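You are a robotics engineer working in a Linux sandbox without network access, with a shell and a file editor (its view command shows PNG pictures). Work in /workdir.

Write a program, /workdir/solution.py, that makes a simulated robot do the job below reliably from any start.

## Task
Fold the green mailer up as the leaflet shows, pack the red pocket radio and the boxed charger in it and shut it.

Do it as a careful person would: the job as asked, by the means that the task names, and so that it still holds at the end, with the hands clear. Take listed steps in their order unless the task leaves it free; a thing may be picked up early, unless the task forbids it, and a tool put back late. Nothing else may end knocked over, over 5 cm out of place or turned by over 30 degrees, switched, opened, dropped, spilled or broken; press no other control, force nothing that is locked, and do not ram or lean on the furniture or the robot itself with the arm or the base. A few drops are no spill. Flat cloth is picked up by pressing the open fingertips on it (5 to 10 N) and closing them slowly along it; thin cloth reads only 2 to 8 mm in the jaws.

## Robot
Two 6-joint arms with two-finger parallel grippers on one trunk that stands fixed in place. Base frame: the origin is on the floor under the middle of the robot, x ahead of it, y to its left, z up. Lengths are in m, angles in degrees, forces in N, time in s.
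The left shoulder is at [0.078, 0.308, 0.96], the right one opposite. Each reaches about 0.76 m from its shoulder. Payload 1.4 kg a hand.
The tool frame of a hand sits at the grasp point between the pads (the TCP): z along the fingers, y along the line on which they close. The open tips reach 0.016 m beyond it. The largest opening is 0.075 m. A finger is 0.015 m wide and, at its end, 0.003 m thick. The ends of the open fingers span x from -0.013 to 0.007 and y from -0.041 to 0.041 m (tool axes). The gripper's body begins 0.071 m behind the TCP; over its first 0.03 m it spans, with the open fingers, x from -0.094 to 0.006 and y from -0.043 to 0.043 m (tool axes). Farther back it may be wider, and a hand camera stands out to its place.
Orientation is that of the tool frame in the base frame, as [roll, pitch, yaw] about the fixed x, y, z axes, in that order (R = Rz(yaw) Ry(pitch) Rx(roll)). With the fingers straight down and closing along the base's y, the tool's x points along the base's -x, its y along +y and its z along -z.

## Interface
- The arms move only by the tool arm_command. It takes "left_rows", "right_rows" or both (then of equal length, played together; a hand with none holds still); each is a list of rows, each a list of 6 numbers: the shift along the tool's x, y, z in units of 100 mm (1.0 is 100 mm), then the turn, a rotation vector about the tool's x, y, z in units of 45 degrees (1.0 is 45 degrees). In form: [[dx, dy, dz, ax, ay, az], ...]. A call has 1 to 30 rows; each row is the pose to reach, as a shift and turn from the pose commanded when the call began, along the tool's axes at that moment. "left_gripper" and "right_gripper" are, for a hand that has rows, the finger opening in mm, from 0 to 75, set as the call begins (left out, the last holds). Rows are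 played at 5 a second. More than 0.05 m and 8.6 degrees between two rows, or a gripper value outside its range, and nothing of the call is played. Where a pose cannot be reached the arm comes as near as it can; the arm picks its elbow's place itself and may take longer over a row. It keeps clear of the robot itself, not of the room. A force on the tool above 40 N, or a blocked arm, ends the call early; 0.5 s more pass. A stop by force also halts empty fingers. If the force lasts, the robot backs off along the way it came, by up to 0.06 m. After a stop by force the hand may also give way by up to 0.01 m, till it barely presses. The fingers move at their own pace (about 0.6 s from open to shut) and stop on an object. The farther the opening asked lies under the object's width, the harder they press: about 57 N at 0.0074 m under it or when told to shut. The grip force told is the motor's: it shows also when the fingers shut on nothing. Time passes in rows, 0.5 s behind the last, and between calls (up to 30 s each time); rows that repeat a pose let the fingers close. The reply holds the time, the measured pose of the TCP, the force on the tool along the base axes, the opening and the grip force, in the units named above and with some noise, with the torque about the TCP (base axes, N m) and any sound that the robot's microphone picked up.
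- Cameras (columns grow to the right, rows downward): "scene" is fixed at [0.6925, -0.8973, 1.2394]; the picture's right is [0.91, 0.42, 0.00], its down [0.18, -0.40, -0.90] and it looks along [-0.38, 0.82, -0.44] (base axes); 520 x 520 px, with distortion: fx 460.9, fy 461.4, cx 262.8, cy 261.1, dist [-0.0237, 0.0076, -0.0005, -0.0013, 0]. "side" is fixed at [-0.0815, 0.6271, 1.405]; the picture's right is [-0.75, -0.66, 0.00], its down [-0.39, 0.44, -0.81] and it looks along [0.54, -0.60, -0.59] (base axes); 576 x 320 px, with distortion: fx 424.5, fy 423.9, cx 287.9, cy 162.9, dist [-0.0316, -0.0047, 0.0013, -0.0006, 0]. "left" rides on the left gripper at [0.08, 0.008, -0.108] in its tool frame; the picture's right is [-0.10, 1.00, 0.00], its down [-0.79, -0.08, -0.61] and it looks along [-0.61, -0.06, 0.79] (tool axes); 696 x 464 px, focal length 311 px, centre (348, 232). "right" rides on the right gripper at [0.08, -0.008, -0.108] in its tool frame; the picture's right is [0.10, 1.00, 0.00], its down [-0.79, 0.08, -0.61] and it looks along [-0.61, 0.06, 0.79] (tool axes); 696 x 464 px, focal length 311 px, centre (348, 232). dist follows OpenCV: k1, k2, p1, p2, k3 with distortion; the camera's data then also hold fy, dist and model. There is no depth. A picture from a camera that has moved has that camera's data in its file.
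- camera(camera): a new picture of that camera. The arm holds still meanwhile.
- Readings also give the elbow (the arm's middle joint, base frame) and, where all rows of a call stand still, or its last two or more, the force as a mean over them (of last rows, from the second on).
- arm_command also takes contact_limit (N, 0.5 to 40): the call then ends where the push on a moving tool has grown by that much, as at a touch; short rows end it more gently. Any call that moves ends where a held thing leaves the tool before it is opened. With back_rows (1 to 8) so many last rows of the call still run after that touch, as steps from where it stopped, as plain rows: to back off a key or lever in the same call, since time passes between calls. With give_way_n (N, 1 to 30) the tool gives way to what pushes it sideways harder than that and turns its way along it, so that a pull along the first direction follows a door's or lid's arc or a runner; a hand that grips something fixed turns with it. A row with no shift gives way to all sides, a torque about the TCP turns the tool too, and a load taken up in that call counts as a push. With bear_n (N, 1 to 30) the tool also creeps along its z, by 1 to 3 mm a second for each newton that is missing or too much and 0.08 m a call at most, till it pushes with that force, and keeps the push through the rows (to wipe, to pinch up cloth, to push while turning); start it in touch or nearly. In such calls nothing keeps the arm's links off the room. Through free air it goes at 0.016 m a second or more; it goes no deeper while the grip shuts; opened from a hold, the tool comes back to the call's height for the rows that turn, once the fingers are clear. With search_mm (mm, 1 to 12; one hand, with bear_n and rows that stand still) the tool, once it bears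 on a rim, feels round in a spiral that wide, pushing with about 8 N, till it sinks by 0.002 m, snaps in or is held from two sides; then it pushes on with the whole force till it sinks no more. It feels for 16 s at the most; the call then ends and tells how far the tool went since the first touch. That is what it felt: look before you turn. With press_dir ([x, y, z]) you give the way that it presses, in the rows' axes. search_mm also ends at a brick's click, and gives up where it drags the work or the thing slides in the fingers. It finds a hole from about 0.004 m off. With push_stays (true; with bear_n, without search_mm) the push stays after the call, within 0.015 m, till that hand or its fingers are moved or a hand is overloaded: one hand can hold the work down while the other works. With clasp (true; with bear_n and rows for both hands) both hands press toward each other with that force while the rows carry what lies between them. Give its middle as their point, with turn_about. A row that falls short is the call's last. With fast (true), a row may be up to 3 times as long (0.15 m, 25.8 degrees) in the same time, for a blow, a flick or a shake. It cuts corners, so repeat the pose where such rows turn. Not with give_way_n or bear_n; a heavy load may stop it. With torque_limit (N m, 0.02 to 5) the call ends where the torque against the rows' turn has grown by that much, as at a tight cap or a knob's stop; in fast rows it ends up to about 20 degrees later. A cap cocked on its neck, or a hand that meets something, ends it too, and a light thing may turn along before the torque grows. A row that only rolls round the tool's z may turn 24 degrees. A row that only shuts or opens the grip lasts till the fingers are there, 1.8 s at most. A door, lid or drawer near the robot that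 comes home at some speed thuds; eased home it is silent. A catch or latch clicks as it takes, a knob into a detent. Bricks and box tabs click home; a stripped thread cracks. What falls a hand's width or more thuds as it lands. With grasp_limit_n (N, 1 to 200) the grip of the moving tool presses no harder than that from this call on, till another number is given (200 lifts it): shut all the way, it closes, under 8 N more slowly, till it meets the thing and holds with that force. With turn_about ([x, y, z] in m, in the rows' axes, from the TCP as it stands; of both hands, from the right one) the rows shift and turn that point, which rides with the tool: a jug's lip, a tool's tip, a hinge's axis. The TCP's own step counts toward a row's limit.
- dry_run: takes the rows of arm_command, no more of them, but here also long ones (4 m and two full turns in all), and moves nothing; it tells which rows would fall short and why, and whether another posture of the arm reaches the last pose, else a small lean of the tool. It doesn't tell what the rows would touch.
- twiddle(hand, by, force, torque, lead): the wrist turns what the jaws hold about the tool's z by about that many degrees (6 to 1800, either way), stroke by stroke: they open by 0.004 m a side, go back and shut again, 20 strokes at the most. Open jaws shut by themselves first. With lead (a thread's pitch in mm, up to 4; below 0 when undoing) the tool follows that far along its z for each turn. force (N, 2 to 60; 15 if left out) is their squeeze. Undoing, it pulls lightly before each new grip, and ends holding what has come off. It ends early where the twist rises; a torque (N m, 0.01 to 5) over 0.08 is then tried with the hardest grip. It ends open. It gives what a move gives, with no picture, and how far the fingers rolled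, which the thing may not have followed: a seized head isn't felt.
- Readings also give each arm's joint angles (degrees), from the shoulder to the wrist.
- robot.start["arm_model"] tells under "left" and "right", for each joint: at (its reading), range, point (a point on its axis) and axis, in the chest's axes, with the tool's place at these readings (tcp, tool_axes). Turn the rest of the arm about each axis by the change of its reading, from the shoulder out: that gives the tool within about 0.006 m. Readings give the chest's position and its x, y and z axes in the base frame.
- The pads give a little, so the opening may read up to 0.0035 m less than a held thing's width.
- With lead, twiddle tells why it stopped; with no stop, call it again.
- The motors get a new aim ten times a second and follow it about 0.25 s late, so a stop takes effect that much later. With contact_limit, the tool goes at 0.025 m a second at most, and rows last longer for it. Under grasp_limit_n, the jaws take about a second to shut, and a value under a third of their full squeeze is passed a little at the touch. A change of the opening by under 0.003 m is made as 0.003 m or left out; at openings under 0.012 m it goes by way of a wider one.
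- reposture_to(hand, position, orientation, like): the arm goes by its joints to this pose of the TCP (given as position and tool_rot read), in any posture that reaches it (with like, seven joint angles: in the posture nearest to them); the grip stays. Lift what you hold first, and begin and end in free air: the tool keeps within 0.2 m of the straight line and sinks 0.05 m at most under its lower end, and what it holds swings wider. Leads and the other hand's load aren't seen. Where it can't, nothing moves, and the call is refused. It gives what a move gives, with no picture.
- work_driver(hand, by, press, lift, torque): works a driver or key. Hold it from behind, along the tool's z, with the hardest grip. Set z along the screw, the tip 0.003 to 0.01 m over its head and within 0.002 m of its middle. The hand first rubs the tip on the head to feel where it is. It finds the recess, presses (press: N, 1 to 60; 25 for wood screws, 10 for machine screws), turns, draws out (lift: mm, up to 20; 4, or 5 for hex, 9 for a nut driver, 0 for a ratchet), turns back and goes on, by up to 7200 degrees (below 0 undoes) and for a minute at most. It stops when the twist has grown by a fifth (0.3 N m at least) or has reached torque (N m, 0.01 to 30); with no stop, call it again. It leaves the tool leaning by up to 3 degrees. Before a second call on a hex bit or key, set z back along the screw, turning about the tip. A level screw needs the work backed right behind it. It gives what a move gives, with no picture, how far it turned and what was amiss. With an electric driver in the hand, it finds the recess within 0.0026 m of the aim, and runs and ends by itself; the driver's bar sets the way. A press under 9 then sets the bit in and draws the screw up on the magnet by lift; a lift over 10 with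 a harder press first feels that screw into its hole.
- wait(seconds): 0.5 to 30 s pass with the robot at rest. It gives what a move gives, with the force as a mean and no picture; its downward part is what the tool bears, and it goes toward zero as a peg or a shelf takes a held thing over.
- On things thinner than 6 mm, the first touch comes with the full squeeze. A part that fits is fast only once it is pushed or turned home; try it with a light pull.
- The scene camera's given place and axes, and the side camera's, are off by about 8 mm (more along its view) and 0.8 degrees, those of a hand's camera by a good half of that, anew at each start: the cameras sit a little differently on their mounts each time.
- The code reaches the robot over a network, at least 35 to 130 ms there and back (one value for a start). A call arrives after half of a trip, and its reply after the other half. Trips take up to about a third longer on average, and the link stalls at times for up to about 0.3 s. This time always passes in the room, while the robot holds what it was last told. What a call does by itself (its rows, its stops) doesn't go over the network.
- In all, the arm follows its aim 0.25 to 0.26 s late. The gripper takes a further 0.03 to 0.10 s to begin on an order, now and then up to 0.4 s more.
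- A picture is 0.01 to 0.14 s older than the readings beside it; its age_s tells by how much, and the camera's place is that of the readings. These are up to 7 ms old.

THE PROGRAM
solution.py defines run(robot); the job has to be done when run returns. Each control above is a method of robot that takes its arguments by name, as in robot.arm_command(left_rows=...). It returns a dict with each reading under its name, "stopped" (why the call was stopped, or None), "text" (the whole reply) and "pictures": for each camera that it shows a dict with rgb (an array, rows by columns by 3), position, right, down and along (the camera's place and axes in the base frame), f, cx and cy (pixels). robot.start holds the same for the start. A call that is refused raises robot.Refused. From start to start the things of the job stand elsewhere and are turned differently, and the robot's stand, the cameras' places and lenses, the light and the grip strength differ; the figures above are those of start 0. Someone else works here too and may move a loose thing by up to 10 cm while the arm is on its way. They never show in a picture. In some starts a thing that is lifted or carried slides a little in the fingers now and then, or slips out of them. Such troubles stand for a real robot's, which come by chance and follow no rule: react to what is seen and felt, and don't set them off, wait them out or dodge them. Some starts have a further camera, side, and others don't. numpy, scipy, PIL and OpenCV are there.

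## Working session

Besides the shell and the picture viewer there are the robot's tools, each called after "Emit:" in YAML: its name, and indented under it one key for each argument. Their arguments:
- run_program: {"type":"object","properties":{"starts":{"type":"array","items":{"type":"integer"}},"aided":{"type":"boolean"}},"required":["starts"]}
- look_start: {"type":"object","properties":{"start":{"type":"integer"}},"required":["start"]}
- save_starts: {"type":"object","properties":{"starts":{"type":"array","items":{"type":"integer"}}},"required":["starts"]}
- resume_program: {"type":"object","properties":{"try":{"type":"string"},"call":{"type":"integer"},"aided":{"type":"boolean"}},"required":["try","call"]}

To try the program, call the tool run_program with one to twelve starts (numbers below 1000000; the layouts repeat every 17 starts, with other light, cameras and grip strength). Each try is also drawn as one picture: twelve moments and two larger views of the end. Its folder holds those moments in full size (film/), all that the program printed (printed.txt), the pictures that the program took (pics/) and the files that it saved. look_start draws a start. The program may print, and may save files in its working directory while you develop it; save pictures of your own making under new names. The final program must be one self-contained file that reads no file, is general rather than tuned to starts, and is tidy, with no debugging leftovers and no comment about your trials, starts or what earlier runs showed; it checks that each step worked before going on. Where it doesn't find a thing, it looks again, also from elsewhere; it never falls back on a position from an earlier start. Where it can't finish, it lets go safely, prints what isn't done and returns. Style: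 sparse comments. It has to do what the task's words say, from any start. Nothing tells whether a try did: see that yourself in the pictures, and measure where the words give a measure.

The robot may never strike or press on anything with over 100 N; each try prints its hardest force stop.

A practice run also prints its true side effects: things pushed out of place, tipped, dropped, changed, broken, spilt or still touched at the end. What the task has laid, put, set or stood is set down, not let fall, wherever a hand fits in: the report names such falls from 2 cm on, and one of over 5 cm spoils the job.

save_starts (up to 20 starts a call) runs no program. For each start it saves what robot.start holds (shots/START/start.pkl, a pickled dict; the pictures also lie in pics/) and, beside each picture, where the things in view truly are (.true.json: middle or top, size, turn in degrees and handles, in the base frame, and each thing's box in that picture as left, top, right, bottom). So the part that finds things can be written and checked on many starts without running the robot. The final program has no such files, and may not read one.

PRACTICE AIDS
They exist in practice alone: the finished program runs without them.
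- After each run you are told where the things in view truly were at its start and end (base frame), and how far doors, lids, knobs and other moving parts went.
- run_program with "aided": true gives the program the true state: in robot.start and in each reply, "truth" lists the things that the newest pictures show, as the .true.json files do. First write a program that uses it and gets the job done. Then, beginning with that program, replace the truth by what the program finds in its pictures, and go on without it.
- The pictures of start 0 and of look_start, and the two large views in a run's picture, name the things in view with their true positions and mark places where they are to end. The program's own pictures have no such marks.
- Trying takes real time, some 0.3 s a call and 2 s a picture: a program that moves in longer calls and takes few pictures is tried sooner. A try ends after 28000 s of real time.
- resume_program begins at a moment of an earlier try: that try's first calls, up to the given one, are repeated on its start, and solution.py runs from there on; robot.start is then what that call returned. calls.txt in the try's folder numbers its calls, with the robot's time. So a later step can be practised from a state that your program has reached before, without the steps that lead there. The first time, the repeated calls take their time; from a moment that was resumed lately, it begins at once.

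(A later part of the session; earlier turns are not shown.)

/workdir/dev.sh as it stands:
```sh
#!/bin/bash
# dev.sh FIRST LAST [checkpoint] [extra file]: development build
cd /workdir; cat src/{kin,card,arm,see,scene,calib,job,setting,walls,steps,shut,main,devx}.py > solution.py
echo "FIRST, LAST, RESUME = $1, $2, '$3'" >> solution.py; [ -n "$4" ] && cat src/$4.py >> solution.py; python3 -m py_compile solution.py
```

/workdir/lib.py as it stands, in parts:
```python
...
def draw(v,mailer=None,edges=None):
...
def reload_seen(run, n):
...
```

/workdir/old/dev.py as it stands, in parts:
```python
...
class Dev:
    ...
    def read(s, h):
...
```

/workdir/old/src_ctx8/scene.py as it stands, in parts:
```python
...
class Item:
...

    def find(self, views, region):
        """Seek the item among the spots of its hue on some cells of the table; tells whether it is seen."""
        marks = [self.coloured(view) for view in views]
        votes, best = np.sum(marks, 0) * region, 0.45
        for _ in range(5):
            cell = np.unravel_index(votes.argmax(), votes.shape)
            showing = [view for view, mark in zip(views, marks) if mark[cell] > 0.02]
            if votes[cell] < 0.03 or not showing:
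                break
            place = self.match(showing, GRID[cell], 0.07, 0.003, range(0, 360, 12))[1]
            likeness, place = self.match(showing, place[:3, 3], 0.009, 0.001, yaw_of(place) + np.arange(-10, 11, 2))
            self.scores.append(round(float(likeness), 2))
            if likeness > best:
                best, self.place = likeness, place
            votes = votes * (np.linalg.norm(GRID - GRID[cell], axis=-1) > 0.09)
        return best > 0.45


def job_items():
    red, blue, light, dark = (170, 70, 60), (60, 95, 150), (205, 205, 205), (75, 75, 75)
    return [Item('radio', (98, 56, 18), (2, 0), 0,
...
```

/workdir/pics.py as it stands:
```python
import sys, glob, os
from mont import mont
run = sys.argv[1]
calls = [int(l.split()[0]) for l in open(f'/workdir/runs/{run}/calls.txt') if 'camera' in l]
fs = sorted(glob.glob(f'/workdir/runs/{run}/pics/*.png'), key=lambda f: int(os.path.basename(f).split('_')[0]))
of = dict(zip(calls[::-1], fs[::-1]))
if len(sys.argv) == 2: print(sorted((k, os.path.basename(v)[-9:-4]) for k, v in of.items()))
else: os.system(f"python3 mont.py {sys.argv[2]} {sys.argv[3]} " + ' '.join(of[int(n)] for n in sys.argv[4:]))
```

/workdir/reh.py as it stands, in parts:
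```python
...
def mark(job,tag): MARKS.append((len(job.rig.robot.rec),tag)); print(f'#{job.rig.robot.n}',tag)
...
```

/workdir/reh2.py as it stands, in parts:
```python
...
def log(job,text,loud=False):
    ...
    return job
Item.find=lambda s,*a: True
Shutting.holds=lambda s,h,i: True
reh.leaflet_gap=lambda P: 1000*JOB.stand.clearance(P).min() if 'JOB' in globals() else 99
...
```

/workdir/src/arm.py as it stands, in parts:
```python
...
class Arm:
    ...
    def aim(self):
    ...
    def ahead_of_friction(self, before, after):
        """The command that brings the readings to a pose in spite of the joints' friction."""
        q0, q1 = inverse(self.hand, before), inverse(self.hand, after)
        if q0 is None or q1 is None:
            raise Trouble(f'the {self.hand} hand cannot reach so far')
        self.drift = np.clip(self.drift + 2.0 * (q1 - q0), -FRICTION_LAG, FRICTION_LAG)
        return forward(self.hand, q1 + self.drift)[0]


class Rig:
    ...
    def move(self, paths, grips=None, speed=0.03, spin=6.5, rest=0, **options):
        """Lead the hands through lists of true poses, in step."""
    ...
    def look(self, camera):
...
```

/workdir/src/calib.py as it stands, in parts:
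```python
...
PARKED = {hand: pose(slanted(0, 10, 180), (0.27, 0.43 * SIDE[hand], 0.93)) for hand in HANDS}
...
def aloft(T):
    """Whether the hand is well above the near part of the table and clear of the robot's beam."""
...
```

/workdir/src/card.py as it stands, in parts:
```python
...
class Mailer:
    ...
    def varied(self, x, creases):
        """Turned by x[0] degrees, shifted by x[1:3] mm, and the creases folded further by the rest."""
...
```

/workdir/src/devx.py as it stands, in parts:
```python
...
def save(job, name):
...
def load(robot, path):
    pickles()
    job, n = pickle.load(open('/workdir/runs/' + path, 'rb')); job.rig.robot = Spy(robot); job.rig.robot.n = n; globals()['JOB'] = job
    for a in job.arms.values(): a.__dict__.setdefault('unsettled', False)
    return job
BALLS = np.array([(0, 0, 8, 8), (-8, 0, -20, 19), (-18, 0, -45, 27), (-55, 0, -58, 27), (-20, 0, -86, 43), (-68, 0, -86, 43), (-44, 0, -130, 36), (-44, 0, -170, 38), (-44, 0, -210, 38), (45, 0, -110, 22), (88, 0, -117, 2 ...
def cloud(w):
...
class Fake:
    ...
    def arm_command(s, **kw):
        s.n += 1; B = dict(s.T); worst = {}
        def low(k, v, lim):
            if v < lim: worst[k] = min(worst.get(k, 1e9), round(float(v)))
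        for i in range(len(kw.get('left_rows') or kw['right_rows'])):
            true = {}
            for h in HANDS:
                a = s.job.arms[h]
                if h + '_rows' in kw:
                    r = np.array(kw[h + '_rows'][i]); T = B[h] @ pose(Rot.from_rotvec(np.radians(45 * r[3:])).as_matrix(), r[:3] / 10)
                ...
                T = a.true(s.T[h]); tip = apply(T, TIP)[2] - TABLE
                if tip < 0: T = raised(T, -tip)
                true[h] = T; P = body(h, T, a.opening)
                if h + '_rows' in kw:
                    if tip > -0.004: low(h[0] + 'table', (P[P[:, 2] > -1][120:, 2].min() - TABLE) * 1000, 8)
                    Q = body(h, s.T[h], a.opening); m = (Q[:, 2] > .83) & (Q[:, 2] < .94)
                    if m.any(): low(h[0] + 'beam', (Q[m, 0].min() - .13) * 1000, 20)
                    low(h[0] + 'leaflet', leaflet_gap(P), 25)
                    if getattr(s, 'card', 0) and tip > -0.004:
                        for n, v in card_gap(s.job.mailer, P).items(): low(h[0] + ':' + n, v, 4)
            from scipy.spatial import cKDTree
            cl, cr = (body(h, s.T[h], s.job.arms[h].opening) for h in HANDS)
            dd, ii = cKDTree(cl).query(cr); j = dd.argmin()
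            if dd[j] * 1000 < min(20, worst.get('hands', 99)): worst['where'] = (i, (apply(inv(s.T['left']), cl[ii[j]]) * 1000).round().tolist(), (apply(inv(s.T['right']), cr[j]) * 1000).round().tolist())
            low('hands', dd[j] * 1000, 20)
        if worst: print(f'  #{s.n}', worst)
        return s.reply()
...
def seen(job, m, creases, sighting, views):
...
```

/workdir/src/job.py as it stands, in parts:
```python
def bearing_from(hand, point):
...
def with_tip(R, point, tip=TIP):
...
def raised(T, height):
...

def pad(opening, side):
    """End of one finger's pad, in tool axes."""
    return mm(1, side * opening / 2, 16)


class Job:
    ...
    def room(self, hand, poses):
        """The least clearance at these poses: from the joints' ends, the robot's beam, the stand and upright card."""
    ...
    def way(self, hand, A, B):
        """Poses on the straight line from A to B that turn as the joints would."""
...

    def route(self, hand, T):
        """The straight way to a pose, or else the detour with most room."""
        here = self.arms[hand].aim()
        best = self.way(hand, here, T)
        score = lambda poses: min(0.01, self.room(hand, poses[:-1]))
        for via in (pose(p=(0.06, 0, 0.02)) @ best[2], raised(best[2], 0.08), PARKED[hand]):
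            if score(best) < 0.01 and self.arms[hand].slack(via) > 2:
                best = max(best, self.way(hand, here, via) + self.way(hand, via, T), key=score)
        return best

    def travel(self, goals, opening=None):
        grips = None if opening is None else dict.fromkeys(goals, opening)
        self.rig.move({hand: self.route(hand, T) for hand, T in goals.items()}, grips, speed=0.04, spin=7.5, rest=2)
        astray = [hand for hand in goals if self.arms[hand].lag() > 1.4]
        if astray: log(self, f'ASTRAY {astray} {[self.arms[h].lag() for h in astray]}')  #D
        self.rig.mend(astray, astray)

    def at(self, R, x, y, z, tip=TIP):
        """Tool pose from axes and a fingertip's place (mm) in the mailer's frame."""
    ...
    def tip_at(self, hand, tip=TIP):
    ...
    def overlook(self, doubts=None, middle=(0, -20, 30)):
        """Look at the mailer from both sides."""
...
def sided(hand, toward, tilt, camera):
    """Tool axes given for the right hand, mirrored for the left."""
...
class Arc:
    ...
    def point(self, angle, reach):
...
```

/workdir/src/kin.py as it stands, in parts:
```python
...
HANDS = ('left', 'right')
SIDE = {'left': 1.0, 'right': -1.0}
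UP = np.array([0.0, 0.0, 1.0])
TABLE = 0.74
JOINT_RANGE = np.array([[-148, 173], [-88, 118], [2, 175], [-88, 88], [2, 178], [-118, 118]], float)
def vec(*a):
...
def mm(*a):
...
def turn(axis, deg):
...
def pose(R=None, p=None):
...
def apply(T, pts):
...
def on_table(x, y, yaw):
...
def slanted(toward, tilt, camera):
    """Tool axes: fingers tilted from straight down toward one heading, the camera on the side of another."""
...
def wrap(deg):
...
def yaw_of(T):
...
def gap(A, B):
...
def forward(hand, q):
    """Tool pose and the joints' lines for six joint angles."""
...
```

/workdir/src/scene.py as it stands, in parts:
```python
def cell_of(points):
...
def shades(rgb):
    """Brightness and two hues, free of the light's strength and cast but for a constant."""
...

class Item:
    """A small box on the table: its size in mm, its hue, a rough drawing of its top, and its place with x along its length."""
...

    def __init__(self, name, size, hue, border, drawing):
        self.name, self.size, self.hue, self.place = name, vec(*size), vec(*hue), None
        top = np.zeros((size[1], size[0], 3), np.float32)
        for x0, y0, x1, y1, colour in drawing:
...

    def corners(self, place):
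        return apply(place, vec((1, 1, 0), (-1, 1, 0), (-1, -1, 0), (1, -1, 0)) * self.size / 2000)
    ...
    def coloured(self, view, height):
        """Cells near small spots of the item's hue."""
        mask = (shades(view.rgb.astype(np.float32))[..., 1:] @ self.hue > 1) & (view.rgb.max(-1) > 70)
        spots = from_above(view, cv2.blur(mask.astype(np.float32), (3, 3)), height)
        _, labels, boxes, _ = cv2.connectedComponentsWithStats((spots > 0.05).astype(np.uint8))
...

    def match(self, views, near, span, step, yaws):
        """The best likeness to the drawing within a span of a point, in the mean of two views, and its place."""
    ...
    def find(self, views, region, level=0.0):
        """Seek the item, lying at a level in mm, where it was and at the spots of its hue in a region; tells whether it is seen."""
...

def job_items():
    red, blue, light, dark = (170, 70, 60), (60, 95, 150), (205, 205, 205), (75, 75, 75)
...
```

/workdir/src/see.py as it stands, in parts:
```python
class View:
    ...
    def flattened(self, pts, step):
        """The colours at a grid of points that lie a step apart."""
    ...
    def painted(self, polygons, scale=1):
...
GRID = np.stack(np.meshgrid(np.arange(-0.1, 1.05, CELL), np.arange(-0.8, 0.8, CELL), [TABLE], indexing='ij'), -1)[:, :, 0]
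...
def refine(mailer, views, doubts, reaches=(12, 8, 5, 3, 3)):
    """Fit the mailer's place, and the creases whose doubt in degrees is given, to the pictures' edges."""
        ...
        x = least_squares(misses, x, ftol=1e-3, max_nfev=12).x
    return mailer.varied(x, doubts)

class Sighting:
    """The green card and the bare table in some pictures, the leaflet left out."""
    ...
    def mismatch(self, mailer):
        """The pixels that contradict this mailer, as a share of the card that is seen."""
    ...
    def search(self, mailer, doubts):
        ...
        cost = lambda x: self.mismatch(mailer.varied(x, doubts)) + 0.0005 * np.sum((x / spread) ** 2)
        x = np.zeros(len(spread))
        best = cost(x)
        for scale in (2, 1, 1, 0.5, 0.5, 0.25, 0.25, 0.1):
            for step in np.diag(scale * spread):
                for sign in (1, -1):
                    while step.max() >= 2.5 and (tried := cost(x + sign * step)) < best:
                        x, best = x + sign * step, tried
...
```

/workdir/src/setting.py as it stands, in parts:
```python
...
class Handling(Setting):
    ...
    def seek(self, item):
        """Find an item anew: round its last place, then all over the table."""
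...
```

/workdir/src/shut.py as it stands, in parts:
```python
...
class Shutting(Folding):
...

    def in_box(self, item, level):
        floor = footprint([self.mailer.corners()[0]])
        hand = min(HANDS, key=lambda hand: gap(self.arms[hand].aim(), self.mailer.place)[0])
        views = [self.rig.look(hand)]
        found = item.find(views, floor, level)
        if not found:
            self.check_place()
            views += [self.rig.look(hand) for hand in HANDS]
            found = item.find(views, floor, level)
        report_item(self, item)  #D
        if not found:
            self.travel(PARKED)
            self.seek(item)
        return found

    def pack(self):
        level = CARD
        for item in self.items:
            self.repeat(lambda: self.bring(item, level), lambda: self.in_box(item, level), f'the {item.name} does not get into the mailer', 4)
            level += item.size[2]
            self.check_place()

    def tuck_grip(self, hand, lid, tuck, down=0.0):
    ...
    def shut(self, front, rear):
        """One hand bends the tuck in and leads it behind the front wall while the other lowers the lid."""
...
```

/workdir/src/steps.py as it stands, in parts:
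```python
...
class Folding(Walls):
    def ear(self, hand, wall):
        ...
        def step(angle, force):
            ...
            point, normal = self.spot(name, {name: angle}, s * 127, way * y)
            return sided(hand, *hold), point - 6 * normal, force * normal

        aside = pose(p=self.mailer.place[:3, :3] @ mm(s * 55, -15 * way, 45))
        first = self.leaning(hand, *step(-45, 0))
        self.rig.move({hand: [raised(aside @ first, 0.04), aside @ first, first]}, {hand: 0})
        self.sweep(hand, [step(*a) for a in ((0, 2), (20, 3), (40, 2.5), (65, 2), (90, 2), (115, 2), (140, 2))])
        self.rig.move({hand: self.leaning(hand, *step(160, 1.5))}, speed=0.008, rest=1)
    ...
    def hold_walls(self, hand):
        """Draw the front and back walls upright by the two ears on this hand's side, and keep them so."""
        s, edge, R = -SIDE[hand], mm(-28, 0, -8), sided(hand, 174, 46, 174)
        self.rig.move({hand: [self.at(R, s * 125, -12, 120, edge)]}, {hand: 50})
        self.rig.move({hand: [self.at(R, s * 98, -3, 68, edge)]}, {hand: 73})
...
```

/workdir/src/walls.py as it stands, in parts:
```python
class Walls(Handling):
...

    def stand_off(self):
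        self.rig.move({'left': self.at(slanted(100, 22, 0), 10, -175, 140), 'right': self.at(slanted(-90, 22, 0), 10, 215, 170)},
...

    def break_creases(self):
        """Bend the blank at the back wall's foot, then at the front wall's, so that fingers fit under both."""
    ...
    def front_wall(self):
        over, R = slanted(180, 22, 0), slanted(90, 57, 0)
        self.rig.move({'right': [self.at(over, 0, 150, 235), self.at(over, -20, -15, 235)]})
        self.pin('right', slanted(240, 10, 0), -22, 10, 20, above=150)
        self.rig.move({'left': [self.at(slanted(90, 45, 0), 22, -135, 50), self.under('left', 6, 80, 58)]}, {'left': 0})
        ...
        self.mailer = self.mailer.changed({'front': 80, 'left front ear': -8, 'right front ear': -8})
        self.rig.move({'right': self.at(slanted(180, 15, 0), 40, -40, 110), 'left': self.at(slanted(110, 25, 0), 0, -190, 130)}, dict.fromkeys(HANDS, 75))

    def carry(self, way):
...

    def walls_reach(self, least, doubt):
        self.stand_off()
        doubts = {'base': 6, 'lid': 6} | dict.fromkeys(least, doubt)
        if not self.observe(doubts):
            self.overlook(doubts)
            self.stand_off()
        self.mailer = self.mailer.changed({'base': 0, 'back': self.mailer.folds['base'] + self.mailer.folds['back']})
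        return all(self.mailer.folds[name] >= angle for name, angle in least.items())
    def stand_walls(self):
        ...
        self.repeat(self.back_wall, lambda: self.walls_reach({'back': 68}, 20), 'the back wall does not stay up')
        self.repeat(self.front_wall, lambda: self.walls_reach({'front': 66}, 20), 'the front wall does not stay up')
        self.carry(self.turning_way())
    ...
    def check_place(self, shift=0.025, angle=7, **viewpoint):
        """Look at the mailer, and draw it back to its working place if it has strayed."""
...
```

```bash
cd /workdir && python3 - <<'E'
s=open('src/arm.py').read()
s=s.replace("return forward(self.hand, q1 + self.drift)[0]","return forward(self.hand, np.clip(q1 + self.drift, *(JOINT_RANGE + (0.5, -0.5)).T))[0]")
open('src/arm.py','w').write(s)

s=open('src/scene.py').read()
old=s[s.index("        top = np.zeros((size[1], size[0], 3)"):s.index("    def corners(self, place)")]
new='''        self.top = np.zeros((size[1], size[0], 3), np.float32)
        for x0, y0, x1, y1, colour in drawing:
            self.top[y0:y1, x0:x1] = colour
        self.bordered = cv2.copyMakeBorder(self.top, *[border] * 4, cv2.BORDER_CONSTANT, value=(175, 175, 170))

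'''
s=s.replace(old,new)
s=s.replace("""        mask = (shades(view.rgb.astype(np.float32))[..., 1:] @ self.hue > 1) & (view.rgb.max(-1) > 70)
""","""        bright = view.rgb.max(-1)
        mask = (shades(view.rgb.astype(np.float32))[..., 1:] @ self.hue > 1) & (bright > min(70, np.percentile(bright, 80) / 3))
""")
old=s[s.index("    def match(self, views"):s.index("def job_items")]
new='''    def find(self, views, region):
        """Seek the item on the table, where it was and at the spots of its hue in a region; tells whether it is seen."""
        height = self.size[2] / 1000
        marks = [self.coloured(view, height) for view in views]
        votes, best = np.sum(marks, 0) * region, self.LIKENESS
        guesses = [] if self.place is None else [(views, vec(*self.place[:2, 3], TABLE), 0.02)]
        while len(guesses) < 5 and votes.max() > 0.03:
            cell = np.unravel_index(votes.argmax(), votes.shape)
            guesses.append(([view for view, mark in zip(views, marks) if mark[cell] > 0.2 * votes[cell] / len(views)], GRID[cell], 0.07))
            votes = votes * (np.linalg.norm(GRID - GRID[cell], axis=-1) > 0.09)
        self.scores = []  #D
        for showing, near, span in guesses:
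            likeness, top = best_match(self.bordered, showing, near + height * UP, span)
            self.scores.append(round(float(likeness), 2))  #D
            if likeness > best and region[cell_of(top[:3, 3])]:
                best, self.place = likeness, on_table(*top[:2, 3], yaw_of(top))
        return best > self.LIKENESS


'''
s=s.replace(old,new)
match='''def match(drawing, views, near, span, step, yaws):
    """The best likeness to a drawing within a span of a point, in the mean of two views, and its place."""
    top = shades(cv2.resize(drawing, tuple(2 * round(n / step / 2000 - 0.5) + 1 for n in drawing.shape[1::-1]), interpolation=cv2.INTER_AREA))
    top -= top.mean((0, 1))
    half, size = int((span + 0.06) / step), top.shape[1::-1]
    line = np.arange(-half, half + 1) * step
    pts = np.stack(np.meshgrid(line, line, [0]), -1)[:, :, 0] + near
    patches = [shades(view.flattened(pts, step)) for view in views]
    inside, best = np.hypot(*np.meshgrid(line, line)) < span, (-1.0, 0, 0, 0)
    for yaw in yaws:
        scores = []
        for patch in patches:
            patch = cv2.warpAffine(patch, cv2.getRotationMatrix2D((half, half), yaw, 1), patch.shape[:2])
            spread = (cv2.blur(patch * patch, size) - cv2.blur(patch, size) ** 2).sum(-1) + 0.004
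            overlap = sum(cv2.filter2D(patch[..., k], -1, top[..., k]) for k in range(3))
            scores.append(overlap / np.sqrt(spread * np.sum(top * top) * size[0] * size[1]))
        score = np.sort(scores, 0)[-2:].mean(0) * inside
        i, j = np.unravel_index(score.argmax(), score.shape)
        best = max(best, (score[i, j], yaw, line[j], line[i]))
    return best[0], pose(turn(UP, best[1]), near) @ pose(p=(*best[2:], 0))


def best_match(drawing, views, near, span):
    rough = match(drawing, views, near, span, 0.003, range(0, 360, 12))[1]
    return match(drawing, views, rough[:3, 3], 0.009, 0.001, yaw_of(rough) + np.arange(-10, 11, 2))


class Item:'''
s=s.replace("class Item:",match)
open('src/scene.py','w').write(s)

s=open('src/shut.py').read()
old=s[s.index("    def in_box(self"):s.index("    def pack(self)")]
new='''    def in_box(self, item, level):
        """Whether the item is seen in the box; a poorer likeness will do where it was set down there."""
        def shows(hands):
            likeness = best_match(item.top, [self.rig.look(hand) for hand in hands], apply(self.mailer.place, mm(0, 0, level + item.size[2])), 0.06)[0]
            log(self, f'{item.name} in box {likeness:.2f}')  #D
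            return likeness > (0.36 if gap(item.place, self.mailer.place)[0] < 0.02 else item.LIKENESS)

        found = shows([min(HANDS, key=lambda hand: gap(self.arms[hand].aim(), self.mailer.place)[0])])
        self.check_place()
        if found or shows(HANDS):
            item.place = self.mailer.place
            return True
        self.travel(PARKED)
        self.seek(item)
        return False

'''
s=s.replace(old,new)
s=s.replace('''            level += item.size[2]
            self.check_place()
''','''            level += item.size[2]
''')
open('src/shut.py','w').write(s)

s=open('src/steps.py').read()
s=s.replace("""            return sided(hand, *hold), point - 6 * normal, force * normal
""","""            return sided(hand, *hold), np.maximum(point - 6 * normal, (-np.inf, -np.inf, 8)), force * normal
""")
s=s.replace("""        self.rig.move({hand: [raised(aside @ first, 0.04), aside @ first, first]}, {hand: 0})
""","""        self.rig.move({hand: [raised(aside @ first, 0.04), aside @ first, raised(first, 0.014), raised(first, 0.005), first]}, {hand: 0})
""")
s=s.replace("""        s, edge, R = -SIDE[hand], mm(-28, 0, -8), sided(hand, 174, 46, 174)
""","""        toward = np.clip(86 - yaw_of(self.mailer.place), 172, 183)
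        s, edge, R = -SIDE[hand], mm(-28, 0, -8), sided(hand, toward, 46, toward)
""")
open('src/steps.py','w').write(s)

s=open('src/job.py').read()
old=s[s.index("    def route(self"):s.index("    def travel(self")]
new='''    def route(self, hand, T):
        """The straight way to a pose, or else the detour with most room."""
        here = self.arms[hand].aim()
        best = self.way(hand, here, T)
        score = lambda poses: min(0.01, self.room(hand, poses[:-1]))
        detours = [[pose(p=(0.06, 0, 0.02)) @ best[2]], [raised(best[2], 0.08)], [PARKED[hand]]]
        detours += [[aloft(hand, P[:3, 3], z) for P in (here, T)] for z in (0.92, 0.99)]
        for vias in detours:
            if score(best) < 0.01 and min(map(self.arms[hand].slack, vias)) > 2:
                best = max(best, [P for A, B in zip([here, *vias], [*vias, T]) for P in self.way(hand, A, B)], key=score)
        if score(best) < 0.003: log(self, f'TIGHT route {hand} {score(best):.3f}')  #D
        return best

'''
s=s.replace(old,new)
s=s.replace('''def pad(opening''','''def aloft(hand, point, z):
    toward = bearing_from(hand, point)
    return with_tip(slanted(toward, 24, toward + 180), vec(*point[:2], z))


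def pad(opening''')
open('src/job.py','w').write(s)

s=open('src/walls.py').read()
old=s[s.index("    def stand_off(self"):s.index("    def break_creases")]
new='''    def stand_off(self, inside=False):
        """Hold both hands clear, the right one behind the lid or over the base."""
        right = self.at(slanted(180, 15, 0), 40, -40, 110) if inside else self.at(slanted(-90, 22, 0), 10, 215, 170)
        self.travel({'left': self.at(slanted(105, 24, 0), 5, -185, 135), 'right': right}, 75)

'''
s=s.replace(old,new)
s=s.replace("""        self.rig.move({'right': [self.at(over, 0, 150, 235), self.at(over, -20, -15, 235)]})
""","""        self.rig.move({'right': [self.at(over, 0, 150 if self.tip_at('right')[1] > 60 else -15, 235), self.at(over, -20, -15, 235)]})
""")
s=s.replace("""        self.rig.move({'right': self.at(slanted(180, 15, 0), 40, -40, 110), 'left': self.at(slanted(110, 25, 0), 0, -190, 130)}, dict.fromkeys(HANDS, 75))
""","")
s=s.replace("""    def walls_reach(self, least, doubt):
        self.stand_off()
""","""    def walls_reach(self, least, doubt, inside=False):
        self.stand_off(inside)
""")
s=s.replace("""            self.overlook(doubts)
            self.stand_off()
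""","""            self.overlook(doubts)
            self.stand_off(inside)
""")
s=s.replace("self.walls_reach({'front': 66}, 20)","self.walls_reach({'front': 66}, 20, True)")
open('src/walls.py','w').write(s)
E
grep -n "\.match(\|\.find(" src/*.py | grep -v "^src/x" | cut -c1-150; sed -n 30,80p reh2.py
```

```text
src/setting.py:41:            if not item.find(views, self.top()):
src/setting.py:169:        if views and item.find(views, self.top()):
src/setting.py:174:            if views and item.find(views, self.top()):
src/setting.py:204:            if not item.find([self.rig.look(hand)], self.top()) or gap(expected, item.place)[0] > 0.012:
    def drag(tr,*a):
        print('  drag',{h[0]:(apply(p[0],TIP)[:2]*1000).round().tolist()+(apply(p[-1],TIP)[:2]*1000).round().tolist() for h,p in tr.items()},round(yaw_of(job.mailer.place))); dr(tr,*a)
    job.drag=drag
    try:
        job.clear_table(); print('  parked',[(it.place[:2,3]*1000,round(yaw_of(it.place))) for it in job.items],round(time.time()-t0))
        job.place_blank(); job.travel(PARKED,75); print('  placed',round(time.time()-t0),job.rig.robot.n)
        if sys.argv[1]=='all':
            R=job.roll
            def roll(h): R(h); job.rig.clicks+=1
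            job.roll=roll
            for name,do in stages(job)[3:]: print(' ',name,job.rig.robot.n); do()
    except Trouble as e: print('TROUBLE',e)
```

```bash
cd /workdir && python3 - <<'E'
s=open('src/devx.py').read()
s=s.replace("    for a in job.arms.values(): a.__dict__.setdefault('unsettled', False)\n","    for a in job.arms.values(): a.__dict__.setdefault('unsettled', False)\n    for a, b in zip(job.items, job_items()): a.top, a.bordered = b.top, b.bordered\n")
s=s.replace("if getattr(s, 'card', 0) and tip > -0.004:","if (getattr(s, 'card', 0) or who in ('travel', 'retire', 'stand_off')) and tip > -0.004:")
s=s.replace("s.n += 1; B = dict(s.T); worst = {}","s.n += 1; B = dict(s.T); worst = {}; who = sys._getframe(3).f_code.co_name; who2 = sys._getframe(4).f_code.co_name")
s=s.replace("if worst: print(f'  #{s.n}', worst)","if worst: print(f'  #{s.n} {who}<{who2}', worst)")
open('src/devx.py','w').write(s)
s=open('reh2.py').read()
s=s.replace("Item.find=lambda s,*a: True","Item.find=lambda s,*a: True\nreh.best_match=lambda *a: (0.9,None)")
open('reh2.py','w').write(s)
E
(python3 reh2.py all 23 > tmp/r1.txt 2>&1 &  python3 reh2.py all 31 > tmp/r2.txt 2>&1; wait); cut -c1-220 tmp/r1.txt tmp/r2.txt
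```

```text
START 23 A [390. -20.] W -0.03 stand [646.93 138.04]
  pick charger ('left', 0) [511. 251.] 159
  parked [(array([ 703., -307.]), -6), (array([499.92, 369.99]), -171)] 1
  drag {'l': [557.0, -72.0, 403.0, 16.0], 'r': [432.0, -279.0, 450.0, -221.0]} 53
  drag {'l': [498.0, 87.0, 382.0, 127.0], 'r': [450.0, -221.0, 554.0, -132.0]} 95
  drag {'l': [508.0, 25.0, 440.0, 65.0], 'r': [380.0, -190.0, 490.0, -180.0]} 138
  placed 4 31
  the front and back walls 31
  #55 pin<back_wall {'ltable': 7}
  the ears 93
  the left side wall 151
  the right side wall 227
  packing 297
  drag {'r': [667.0, -313.0, 588.0, -327.0]} -90
  pick radio ('right', 20) [ 624.2  -320.78] -6
  pick radio ('right', 0) [ 499.89 -320.  ] -3
  pick charger ('left', 0) [499.92 369.99] -171
  the wings and the tuck 348
  #371 hold_tuck<fold_wing {'ljoint': 4}
  shutting the lid 392
START 31 A [335. -20.] W -0.02 stand [425.47 248.07]
  pick radio ('right', 0) [ 329. -261.] 49
TROUBLE there is no room to put the radio aside
```

```bash
cd /workdir && ./dev.sh 7 9 072_start30/ck_7.pkl
```

```text
(no output)
```

Emit:
resume_program:
  try: "072_start30"
  call: 391
  aided: true

```text
start 30: the program ran to its end; ended at 1051 s after 164 calls; force stops 2, the hardest at 40 N; side effects: none; picture: runs/073_start30/film.png
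truly, at the start (base frame, m): green mailer middle [0.395, -0.043, 0.741], turned 150.0 degrees; red pocket radio middle [0.375, -0.462, 0.749], turned -123.0 degrees; green mailer inside top [0.393, -0.046, 0.743], turned 150.0 degrees; boxed charger middle [0.438, 0.331, 0.748], turned -108.0 degrees; green mailer right front ear middle [0.338, 0.082, 0.741], turned to -0.0 degrees (shut 90.0, open 0.0); green mailer right wall top middle [0.261, 0.035, 0.741], turned to -0.0 degrees (shut 90.0, open 0.0); green mailer right inner wall middle [0.234, 0.051, 0.741], turned to -0.0 degrees (shut 90.0, open 0.0); green mailer right outer wall middle [0.289, 0.019, 0.741], turned to -0.0 degrees (shut 90.0, open 0.0); green mailer front wall middle [0.436, 0.026, 0.741], turned to 0.0 degrees (shut 90.0, open 0.0); green mailer lid middle [0.314, -0.181, 0.741], turned to -0.0 degrees (shut 90.0, open 0.0); green mailer right lid wing middle [0.225, -0.129, 0.741], turned to 0.0 degrees (shut 90.0, open 0.0); green mailer back wall middle [0.354, -0.113, 0.741], turned to -0.0 degrees (shut 90.0, open 0.0); green mailer tuck flap middle [0.276, -0.245, 0.741], turned to -0.0 degrees (shut 90.0, open 0.0); green mailer right back ear middle [0.258, -0.054, 0.741], turned to 0.0 degrees (shut 90.0, open 0.0); green mailer left lid wing middle [0.403, -0.233, 0.741], turned to 0.0 degrees (shut 90.0, open 0.0); green mailer left back ear middle [0.452, -0.168, 0.741], turned to 0.0 degrees (shut 90.0, open 0.0)
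truly, at the end (base frame, m): green mailer middle [0.381, -0.035, 0.741], turned -90.0 degrees; red pocket radio middle [0.37, -0.03, 0.752], turned -90.0 degrees; green mailer inside top [0.385, -0.035, 0.743], turned -90.0 degrees; boxed charger middle [0.373, -0.05, 0.769], turned -88.0 degrees; green mailer left wall top middle [0.381, 0.056, 0.799], turned to 94.6 degrees (shut 90.0, open 0.0); green mailer left lid wing middle [0.434, 0.068, 0.85], turned to 1.3 degrees (shut 90.0, open 0.0); green mailer right wall top middle [0.38, -0.125, 0.799], turned to 94.6 degrees (shut 90.0, open 0.0); green mailer right lid wing middle [0.433, -0.138, 0.85], turned to -1.3 degrees (shut 90.0, open 0.0); green mailer left front ear middle [0.353, 0.056, 0.769], turned to 89.4 degrees (shut 90.0, open 0.0); green mailer right front ear middle [0.351, -0.124, 0.769], turned to 89.4 degrees (shut 90.0, open 0.0); green mailer left outer wall middle [0.381, 0.059, 0.771], turned to 89.5 degrees (shut 90.0, open 0.0); green mailer left inner wall middle [0.381, 0.052, 0.771], turned to 84.7 degrees (shut 90.0, open 0.0); green mailer right outer wall middle [0.38, -0.128, 0.771], turned to 89.5 degrees (shut 90.0, open 0.0); green mailer right inner wall middle [0.38, -0.121, 0.771], turned to 84.7 degrees (shut 90.0, open 0.0); green mailer tuck flap middle [0.445, -0.035, 0.923], turned to -22.1 degrees (shut 90.0, open 0.0); green mailer left back ear middle [0.411, 0.055, 0.769], turned to 89.4 degrees (shut 90.0, open 0.0)
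truly, parts that move: green mailer right front ear turns from 90 (shut) to 0 (open) degrees: -0 at the start, -30.5 to 168.5 on the way, 89.4 at the end; green mailer right wall top turns from 90 (shut) to 0 (open) degrees: -0 at the start, -0 to 110.2 on the way, 94.6 at the end; green mailer right inner wall turns from 90 (shut) to 0 (open) degrees: -0 at the start, -1.3 to 107.8 on the way, 84.7 at the end; green mailer right outer wall turns from 90 (shut) to 0 (open) degrees: -0 at the start, -0 to 90.1 on the way, 89.5 at the end; green mailer front wall turns from 90 (shut) to 0 (open) degrees: 0 at the start, 0 to 147.8 on the way, 90.5 at the end; green mailer lid turns from 90 (shut) to 0 (open) degrees: -0 at the start, -6.1 to 6.4 on the way, -1 at the end; green mailer right lid wing turns from 90 (shut) to 0 (open) degrees: 0 at the start, -1.4 to 0.1 on the way, -1.3 at the end; green mailer back wall turns from 90 (shut) to 0 (open) degrees: -0 at the start, -0 to 147.5 on the way, 89.6 at the end
#465 AGAIN the left wing does not stay folded
#497 AGAIN the left wing does not stay folded
#536 ASTRAY ['right'] [np.float64(2.196234280879281)]
#555 AGAIN the left wing does not stay folded
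#555 TROUBLE in the wings and the tuck: the left wing does not stay folded
```

```bash
cd /workdir && grep -v " push " runs/073_start30/log.txt | cut -c1-210; grep -E "^#(43[0-9]|44[0-9]|45[0-9]) " runs/073_start30/trace.txt | cut -c1-170; python3 pics.py 073_start30 | cut -c1-600
```

```text
#391 --- packing t0
#394 radio [ 379. -460.] -122 [0.62, 0.62] err (array([4., 1.]), 1, 0.749, 0)
#409 radio in box 0.69
#412 SEEN [398. -21.] -94 moved [ 1. -0.] -0 mis 0.066>0.066 err [2.0, 2.0, 0] 
#415 charger [439. 367.] 10 [0.61, 0.61] err (array([-2.,  0.]), 0, 0.748, 0)
#430 charger in box 0.57
#433 SEEN [398. -20.] -94 moved [-0.  1.] 0 mis 0.076>0.075 err [2.0, 3.0, 0] 
#433 ck 8 call 433
#433 --- the wings and the tuck t81
#456 SEEN [409. -76.] -60 moved [ 11. -56.] 33 mis 0.719>0.140 err [-0.0, -1.0, 0] b=80/-99 l=12/-1 lw=82/1
#465 SEEN [388. -29.] -92 moved [ 4. -0.] -2 mis 0.103>0.085 err [1.0, 2.0, -1] b=83/-99 l=7/-99 lw=57/1
#465 AGAIN the left wing does not stay folded
#488 SEEN [403. -85.] -55 moved [ 14. -55.] 37 mis 0.809>0.126 err [1.0, -1.0, -1] b=78/-99 l=14/-2 lw=80/1
#497 SEEN [392. -28.] -93 moved [7. 1.] -3 mis 0.129>0.091 err [-1.0, 2.0, -2] b=80/-99 l=10/-99 lw=61/1
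#497 AGAIN the left wing does not stay folded
#520 SEEN [404. -82.] -57 moved [ 12. -54.] 36 mis 0.768>0.152 err [0.0, -0.0, -1] b=72/-99 l=25/-1 lw=79/1
#523 SEEN [407. -80.] -55 moved [ 15. -52.] 38 mis 0.788>0.127 err [3.0, 2.0, 1] f=100/91 b=80/-99 l=14/-1 rfe=89/89 rbe=80/-99 ro=89/-99 rt=92/95 ri=90/84 lfe=89/90 lbe=91/89 lo=89/90 lt=101/95 li=87/84 lw=89/
#532 SEEN [395. -61.] -44 moved [ 18. -28.] 46 mis 0.876>0.177 err [7.0, 2.0, 3] b=86/-99 l=6/-1 lw=92/1
#535 SEEN [391. -61.] -47 moved [ 14. -28.] 43 mis 0.898>0.119 err [3.0, 2.0, 0] f=107/90 b=89/-99 l=-0/-1 t=-26/-24 rfe=67/89 rbe=72/-99 ro=146/-99 rt=92/95 ri=90/84 rw=-7/-99 lfe=94/89 lbe=78/89 lo=110/90 lt=
#536 ASTRAY ['right'] [np.float64(2.196234280879281)]
#546 SEEN [384. -49.] -49 moved [  8. -17.] 41 mis 0.768>0.141 err [1.0, 2.0, 0] b=89/-99 l=-0/-2 lw=35/1
#555 SEEN [386. -34.] -90 moved [ 3. -0.] -0 mis 0.118>0.107 err [5.0, 1.0, 0] b=87/-99 l=5/-99 lw=34/1
#555 AGAIN the left wing does not stay folded
#555 TROUBLE in the wings and the tuck: the left wing does not stay folded
#431 travel<overlook<check_place l n14 tip[302, 118, 891] dq[-0.1, 0.1, 0.1, 0.2, -0.1, -0.1] F[3, -2, 0] w74 | r n14 tip[299, -149, 893] dq[0.1, -0.0, -0.1, 0.0, -0.1, 0
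#434 retire<fold_wing<<lambda> l n6 tip[356, 272, 890] dq[0.3, -0.2, 0.1, -0.0, 0.1, 0.3] F[-2, -1, -2] w74 | r n6 tip[319, -305, 887] dq[0.4, 0.4, 0.2, -0.4, 0.3, 0.5] F
#435 hold_tuck<fold_wing<<lambda> r n12 tip[439, -47, 967] dq[0.0, 0.5, -1.2, 0.9, 0.1, -0.2] F[-5, -3, -3] w50
#436 hold_tuck<fold_wing<<lambda> r n6 tip[443, -27, 915] dq[0.1, 0.1, -0.5, 0.4, 0.1, 0.2] F[-1, 0, 2] w50
#437 hold_tuck<fold_wing<<lambda> r n6 tip[442, -28, 910] dq[0.1, 0.4, 0.1, -0.2, 0.2, 0.3] F[0, 0, 0] w0
#438 hold_tuck<fold_wing<<lambda> r n5 tip[445, -36, 888] dq[0.2, -0.5, 0.4, -0.2, -0.0, -0.1] F[5, 3, 1] w0
#439 wing<fold_wing<<lambda> l n16 tip[480, 86, 854] dq[0.1, -0.0, 0.2, 0.1, -0.4, -0.1] F[3, 0, 1] w0
#440 sweep<wing<fold_wing l n4 tip[460, 92, 853] dq[0.2, -0.3, 0.6, -1.0, 0.3, 0.6] F[2, -1, 0] w0
#441 sweep<wing<fold_wing l n4 tip[445, 90, 855] dq[0.1, -0.1, 0.4, -1.2, 0.2, 0.2] F[-3, 0, 0] w0
#442 sweep<wing<fold_wing l n2 tip[443, 89, 858] dq[0.2, 0.0, 0.2, -1.0, 0.4, 0.4] F[2, 0, -1] w0
#443 sweep<wing<fold_wing l n3 tip[434, 83, 859] dq[-0.0, -0.0, 0.3, -0.7, 0.6, 0.3] F[2, 0, 0] w0
#444 sweep<wing<fold_wing l n4 tip[428, 68, 861] dq[-0.1, 0.1, 0.2, -0.4, 0.4, 0.2] F[2, 0, 0] w0
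#445 sweep<wing<fold_wing l n4 tip[429, 52, 864] dq[-0.0, 0.0, 0.3, -0.7, 0.4, -0.1] F[1, 0, -2] w0
#446 sweep<wing<fold_wing l n4 tip[439, 39, 868] dq[-0.3, -0.2, -0.0, -0.1, 0.2, -0.1] F[1, 0, -1] w0
#447 sweep<wing<fold_wing l n3 tip[447, 30, 870] dq[-0.5, -0.7, 0.0, -0.5, -0.4, 0.0] F[-2, 2, 3] w0
#448 sweep<wing<fold_wing l n2 tip[452, 25, 872] dq[-0.5, -0.8, -0.1, -1.9, -0.2, 0.4] F[-1, 2, 4] w0
#449 sweep<wing<fold_wing l n2 tip[453, 24, 872] dq[-0.4, -0.7, -0.2, -1.9, 0.2, 0.7] F[0, 2, 3] w0
#450 wing<fold_wing<<lambda> l n13 tip[382, 144, 867] dq[0.2, -0.1, 0.3, -0.2, 0.0, 0.1] F[1, 0, -2] w0
#451 leave_tuck<fold_wing<<lambda> r n4 tip[448, -30, 911] dq[-0.1, -0.1, 0.6, -0.2, -0.3, 0.0] F[1, 1, -1] w0
#452 leave_tuck<fold_wing<<lambda> r n3 tip[446, -29, 912] dq[0.0, -0.1, 0.5, 0.1, -0.2, 0.2] F[0, 0, 0] w30
#453 leave_tuck<fold_wing<<lambda> r n7 tip[386, -93, 964] dq[0.1, 0.1, 0.1, -0.4, 0.3, 0.2] F[4, 2, 2] w30
#454 travel<overlook<check_place l n14 tip[294, 119, 924] dq[0.0, -0.4, -0.0, 0.0, 0.0, -0.1] F[1, 0, -1] w75 | r n14 tip[290, -150, 922] dq[-0.2, -0.3, 0.3, -0.3, -0.2, 
#457 travel<carry<check_place l n15 tip[272, 431, 912] dq[-0.1, 0.2, 0.3, -0.6, 0.1, -0.3] F[-1, -1, 0] w30 | r n15 tip[398, -142, 835] dq[0.0, 0.0, -0.1, 0.1, 0.0, 0.1] 
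#458 carry<check_place<flaps_reach r n4 tip[381, -128, 768] dq[-0.2, 0.1, 0.2, -0.1, 0.1, -0.1] F[-1, -1, 1] w30
#459 carry<check_place<flaps_reach r n5 tip[382, -126, 769] dq[-0.1, -0.3, 0.4, -0.6, -0.2, -0.1] F[-1, -1, 1] w2
[(391, 'right'), (394, 'right'), (409, 'right'), (411, '_left'), (412, 'right'), (415, '_left'), (430, '_left'), (432, '_left'), (433, 'right'), (455, '_left'), (456, 'right'), (464, '_left'), (465, 'right'), (487, '_left'), (488, 'right'), (496, '_left'), (497, 'right'), (519, '_left'), (520, 'right'), (522, '_left'), (523, 'right'), (531, '_left'), (532, 'right'), (534, '_left'), (535, 'right'), (545, '_left'), (546, 'right'), (554, '_left'), (555, 'right')]
```

```bash
cd /workdir && python3 - <<'E'
s=open('src/see.py').read()
old=s[s.index("        x = np.zeros(len(spread))\n        best = cost(x)"):s.index("        return mailer.varied(x, doubts)",s.index("        best = cost(x)"))]
new='''        x = np.zeros(len(spread))
        for scale, reach in ((1, 3), (1, 5), (0.5, 4), (0.5, 2), (0.25, 2), (0.25, 2), (0.1, 2)):
            for step in np.diag(scale * spread):
                if step.max() >= 2.5:
                    x = min((x + k * step for k in range(-reach, reach + 1)), key=cost)
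'''
s=s.replace(old,new)
open('src/see.py','w').write(s)
E
cat > t25.py <<'E'
exec(open('/workdir/lib.py').read())
cv2.setNumThreads(1)
extra=eval(os.environ.get('X','{}'))
for a in sys.argv[1:]:
    run,_,ns=a.partition(':')
    for n in ([int(x) for x in ns.split(',')] if ns else sorted(int(f.split('_')[-1][:-4]) for f in glob.glob(f'runs/{run}/seen_*.pkl'))):
        views,before,after,d,stand,truth=reload_seen(run,n); t=time.time()
        d=d|extra
        s=Sighting(views,before,stand); m=refine(s.search(before,d),views,d)
        print(n,f'{s.mismatch(after):.3f}>{s.mismatch(m):.3f}',(1000*(m.place[:2,3]-after.place[:2,3])).round(),round(wrap(yaw_of(m.place)-yaw_of(after.place))),' '.join(f"{''.join(w[0] for w in c.split())}={m.folds[c]:.0f}/{truth[c] if truth[c] is not None else -99:.0f}" for c in d if d[c]>3),f'{time.time()-t:.1f}s')
E
(python3 t25.py 072_start30 > tmp/r1.txt & X="{'tuck':15}" python3 t25.py 073_start30:412,433,456,465,488,497,555 > tmp/r2.txt; wait); cat tmp/r1.txt tmp/r2.txt | cut -c1-200
```

```text
106 0.005>0.005 [0. 0.] 0 b=12/-99 f=17/18 l=-0/0 b=0/12 0.6s
121 0.005>0.004 [-0. -0.] 0 b=82/83 l=0/-0 b=0/-99 0.8s
144 0.005>0.005 [0. 0.] 0 f=81/81 l=6/0 b=0/-99 0.8s
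153 0.047>0.061 [2. 4.] 0  0.7s
162 0.006>0.006 [0. 0.] 0  0.7s
185 0.006>0.006 [0. 0.] 0 f=74/78 b=69/84 lfe=-9/-12 lbe=86/81 0.9s
203 0.006>0.006 [0. 0.] 0 f=72/73 b=70/84 lfe=85/89 lbe=87/81 0.9s
226 0.006>0.006 [0. 0.] 0 f=75/82 b=70/84 rfe=-8/-10 rbe=81/82 0.8s
250 0.007>0.006 [-0.  0.] 0 f=65/82 b=81/84 rfe=85/86 rbe=83/82 0.8s
286 0.007>0.007 [0. 0.] 0 lo=35/32 lt=54/56 li=-0/1 1.0s
327 0.007>0.007 [0. 0.] 0 f=87/86 b=86/87 0.9s
363 0.008>0.008 [0. 0.] 0 ro=33/31 rt=47/54 ri=5/-0 1.2s
391 0.009>0.009 [0. 0.] 0 f=89/89 b=86/87 1.0s
412 0.066>0.066 [0. 0.] 0  1.0s
433 0.074>0.074 [0. 0.] 0  0.9s
412 0.066>0.066 [0. 0.] 0 t=-1/-23 1.1s
433 0.075>0.075 [0. 0.] 0 t=-1/-23 1.2s
456 0.140>0.132 [1. 2.] 1 b=86/89 l=3/-1 lw=94/1 t=-25/-24 1.5s
465 0.085>0.088 [ 0. -0.] 0 b=81/89 l=11/-1 lw=62/1 t=-8/-24 1.4s
488 0.126>0.115 [-1.  2.] 0 b=80/89 l=13/-2 lw=93/1 t=-24/-24 1.4s
497 0.091>0.089 [ 0. -0.] 0 b=80/89 l=11/-2 lw=59/1 t=-4/-24 1.3s
555 0.107>0.108 [ 0. -0.] 0 b=87/89 l=5/-2 t=-28/-22 lw=33/1 1.3s
```

```bash
cd /workdir && cat > t26.py <<'E'
exec(open('/workdir/lib.py').read())
run=sys.argv[1]; ims=[]
for n in map(int,sys.argv[2:]):
    views,before,after,d,stand,truth=reload_seen(run,n)
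    s=Sighting(views,before,stand)
    for v,(_,card,against) in zip(views,s.maps):
        im=np.array(draw(v,after)); p=v.painted(after.corners(),2)>0
        up=lambda m: np.kron(m,np.ones((2,2)))[:464,:696]>0
        im[up(card&~p)]=(255,255,0); im[up((against>0)&p)]=(255,0,0); ims.append(im)
rows=[np.hstack(ims[i:i+2]) for i in range(0,len(ims),2)]
Image.fromarray(np.vstack(rows)).save('tmp/m.png')
E
python3 t26.py 073_start30 433 465
```

```text
(no output)
```

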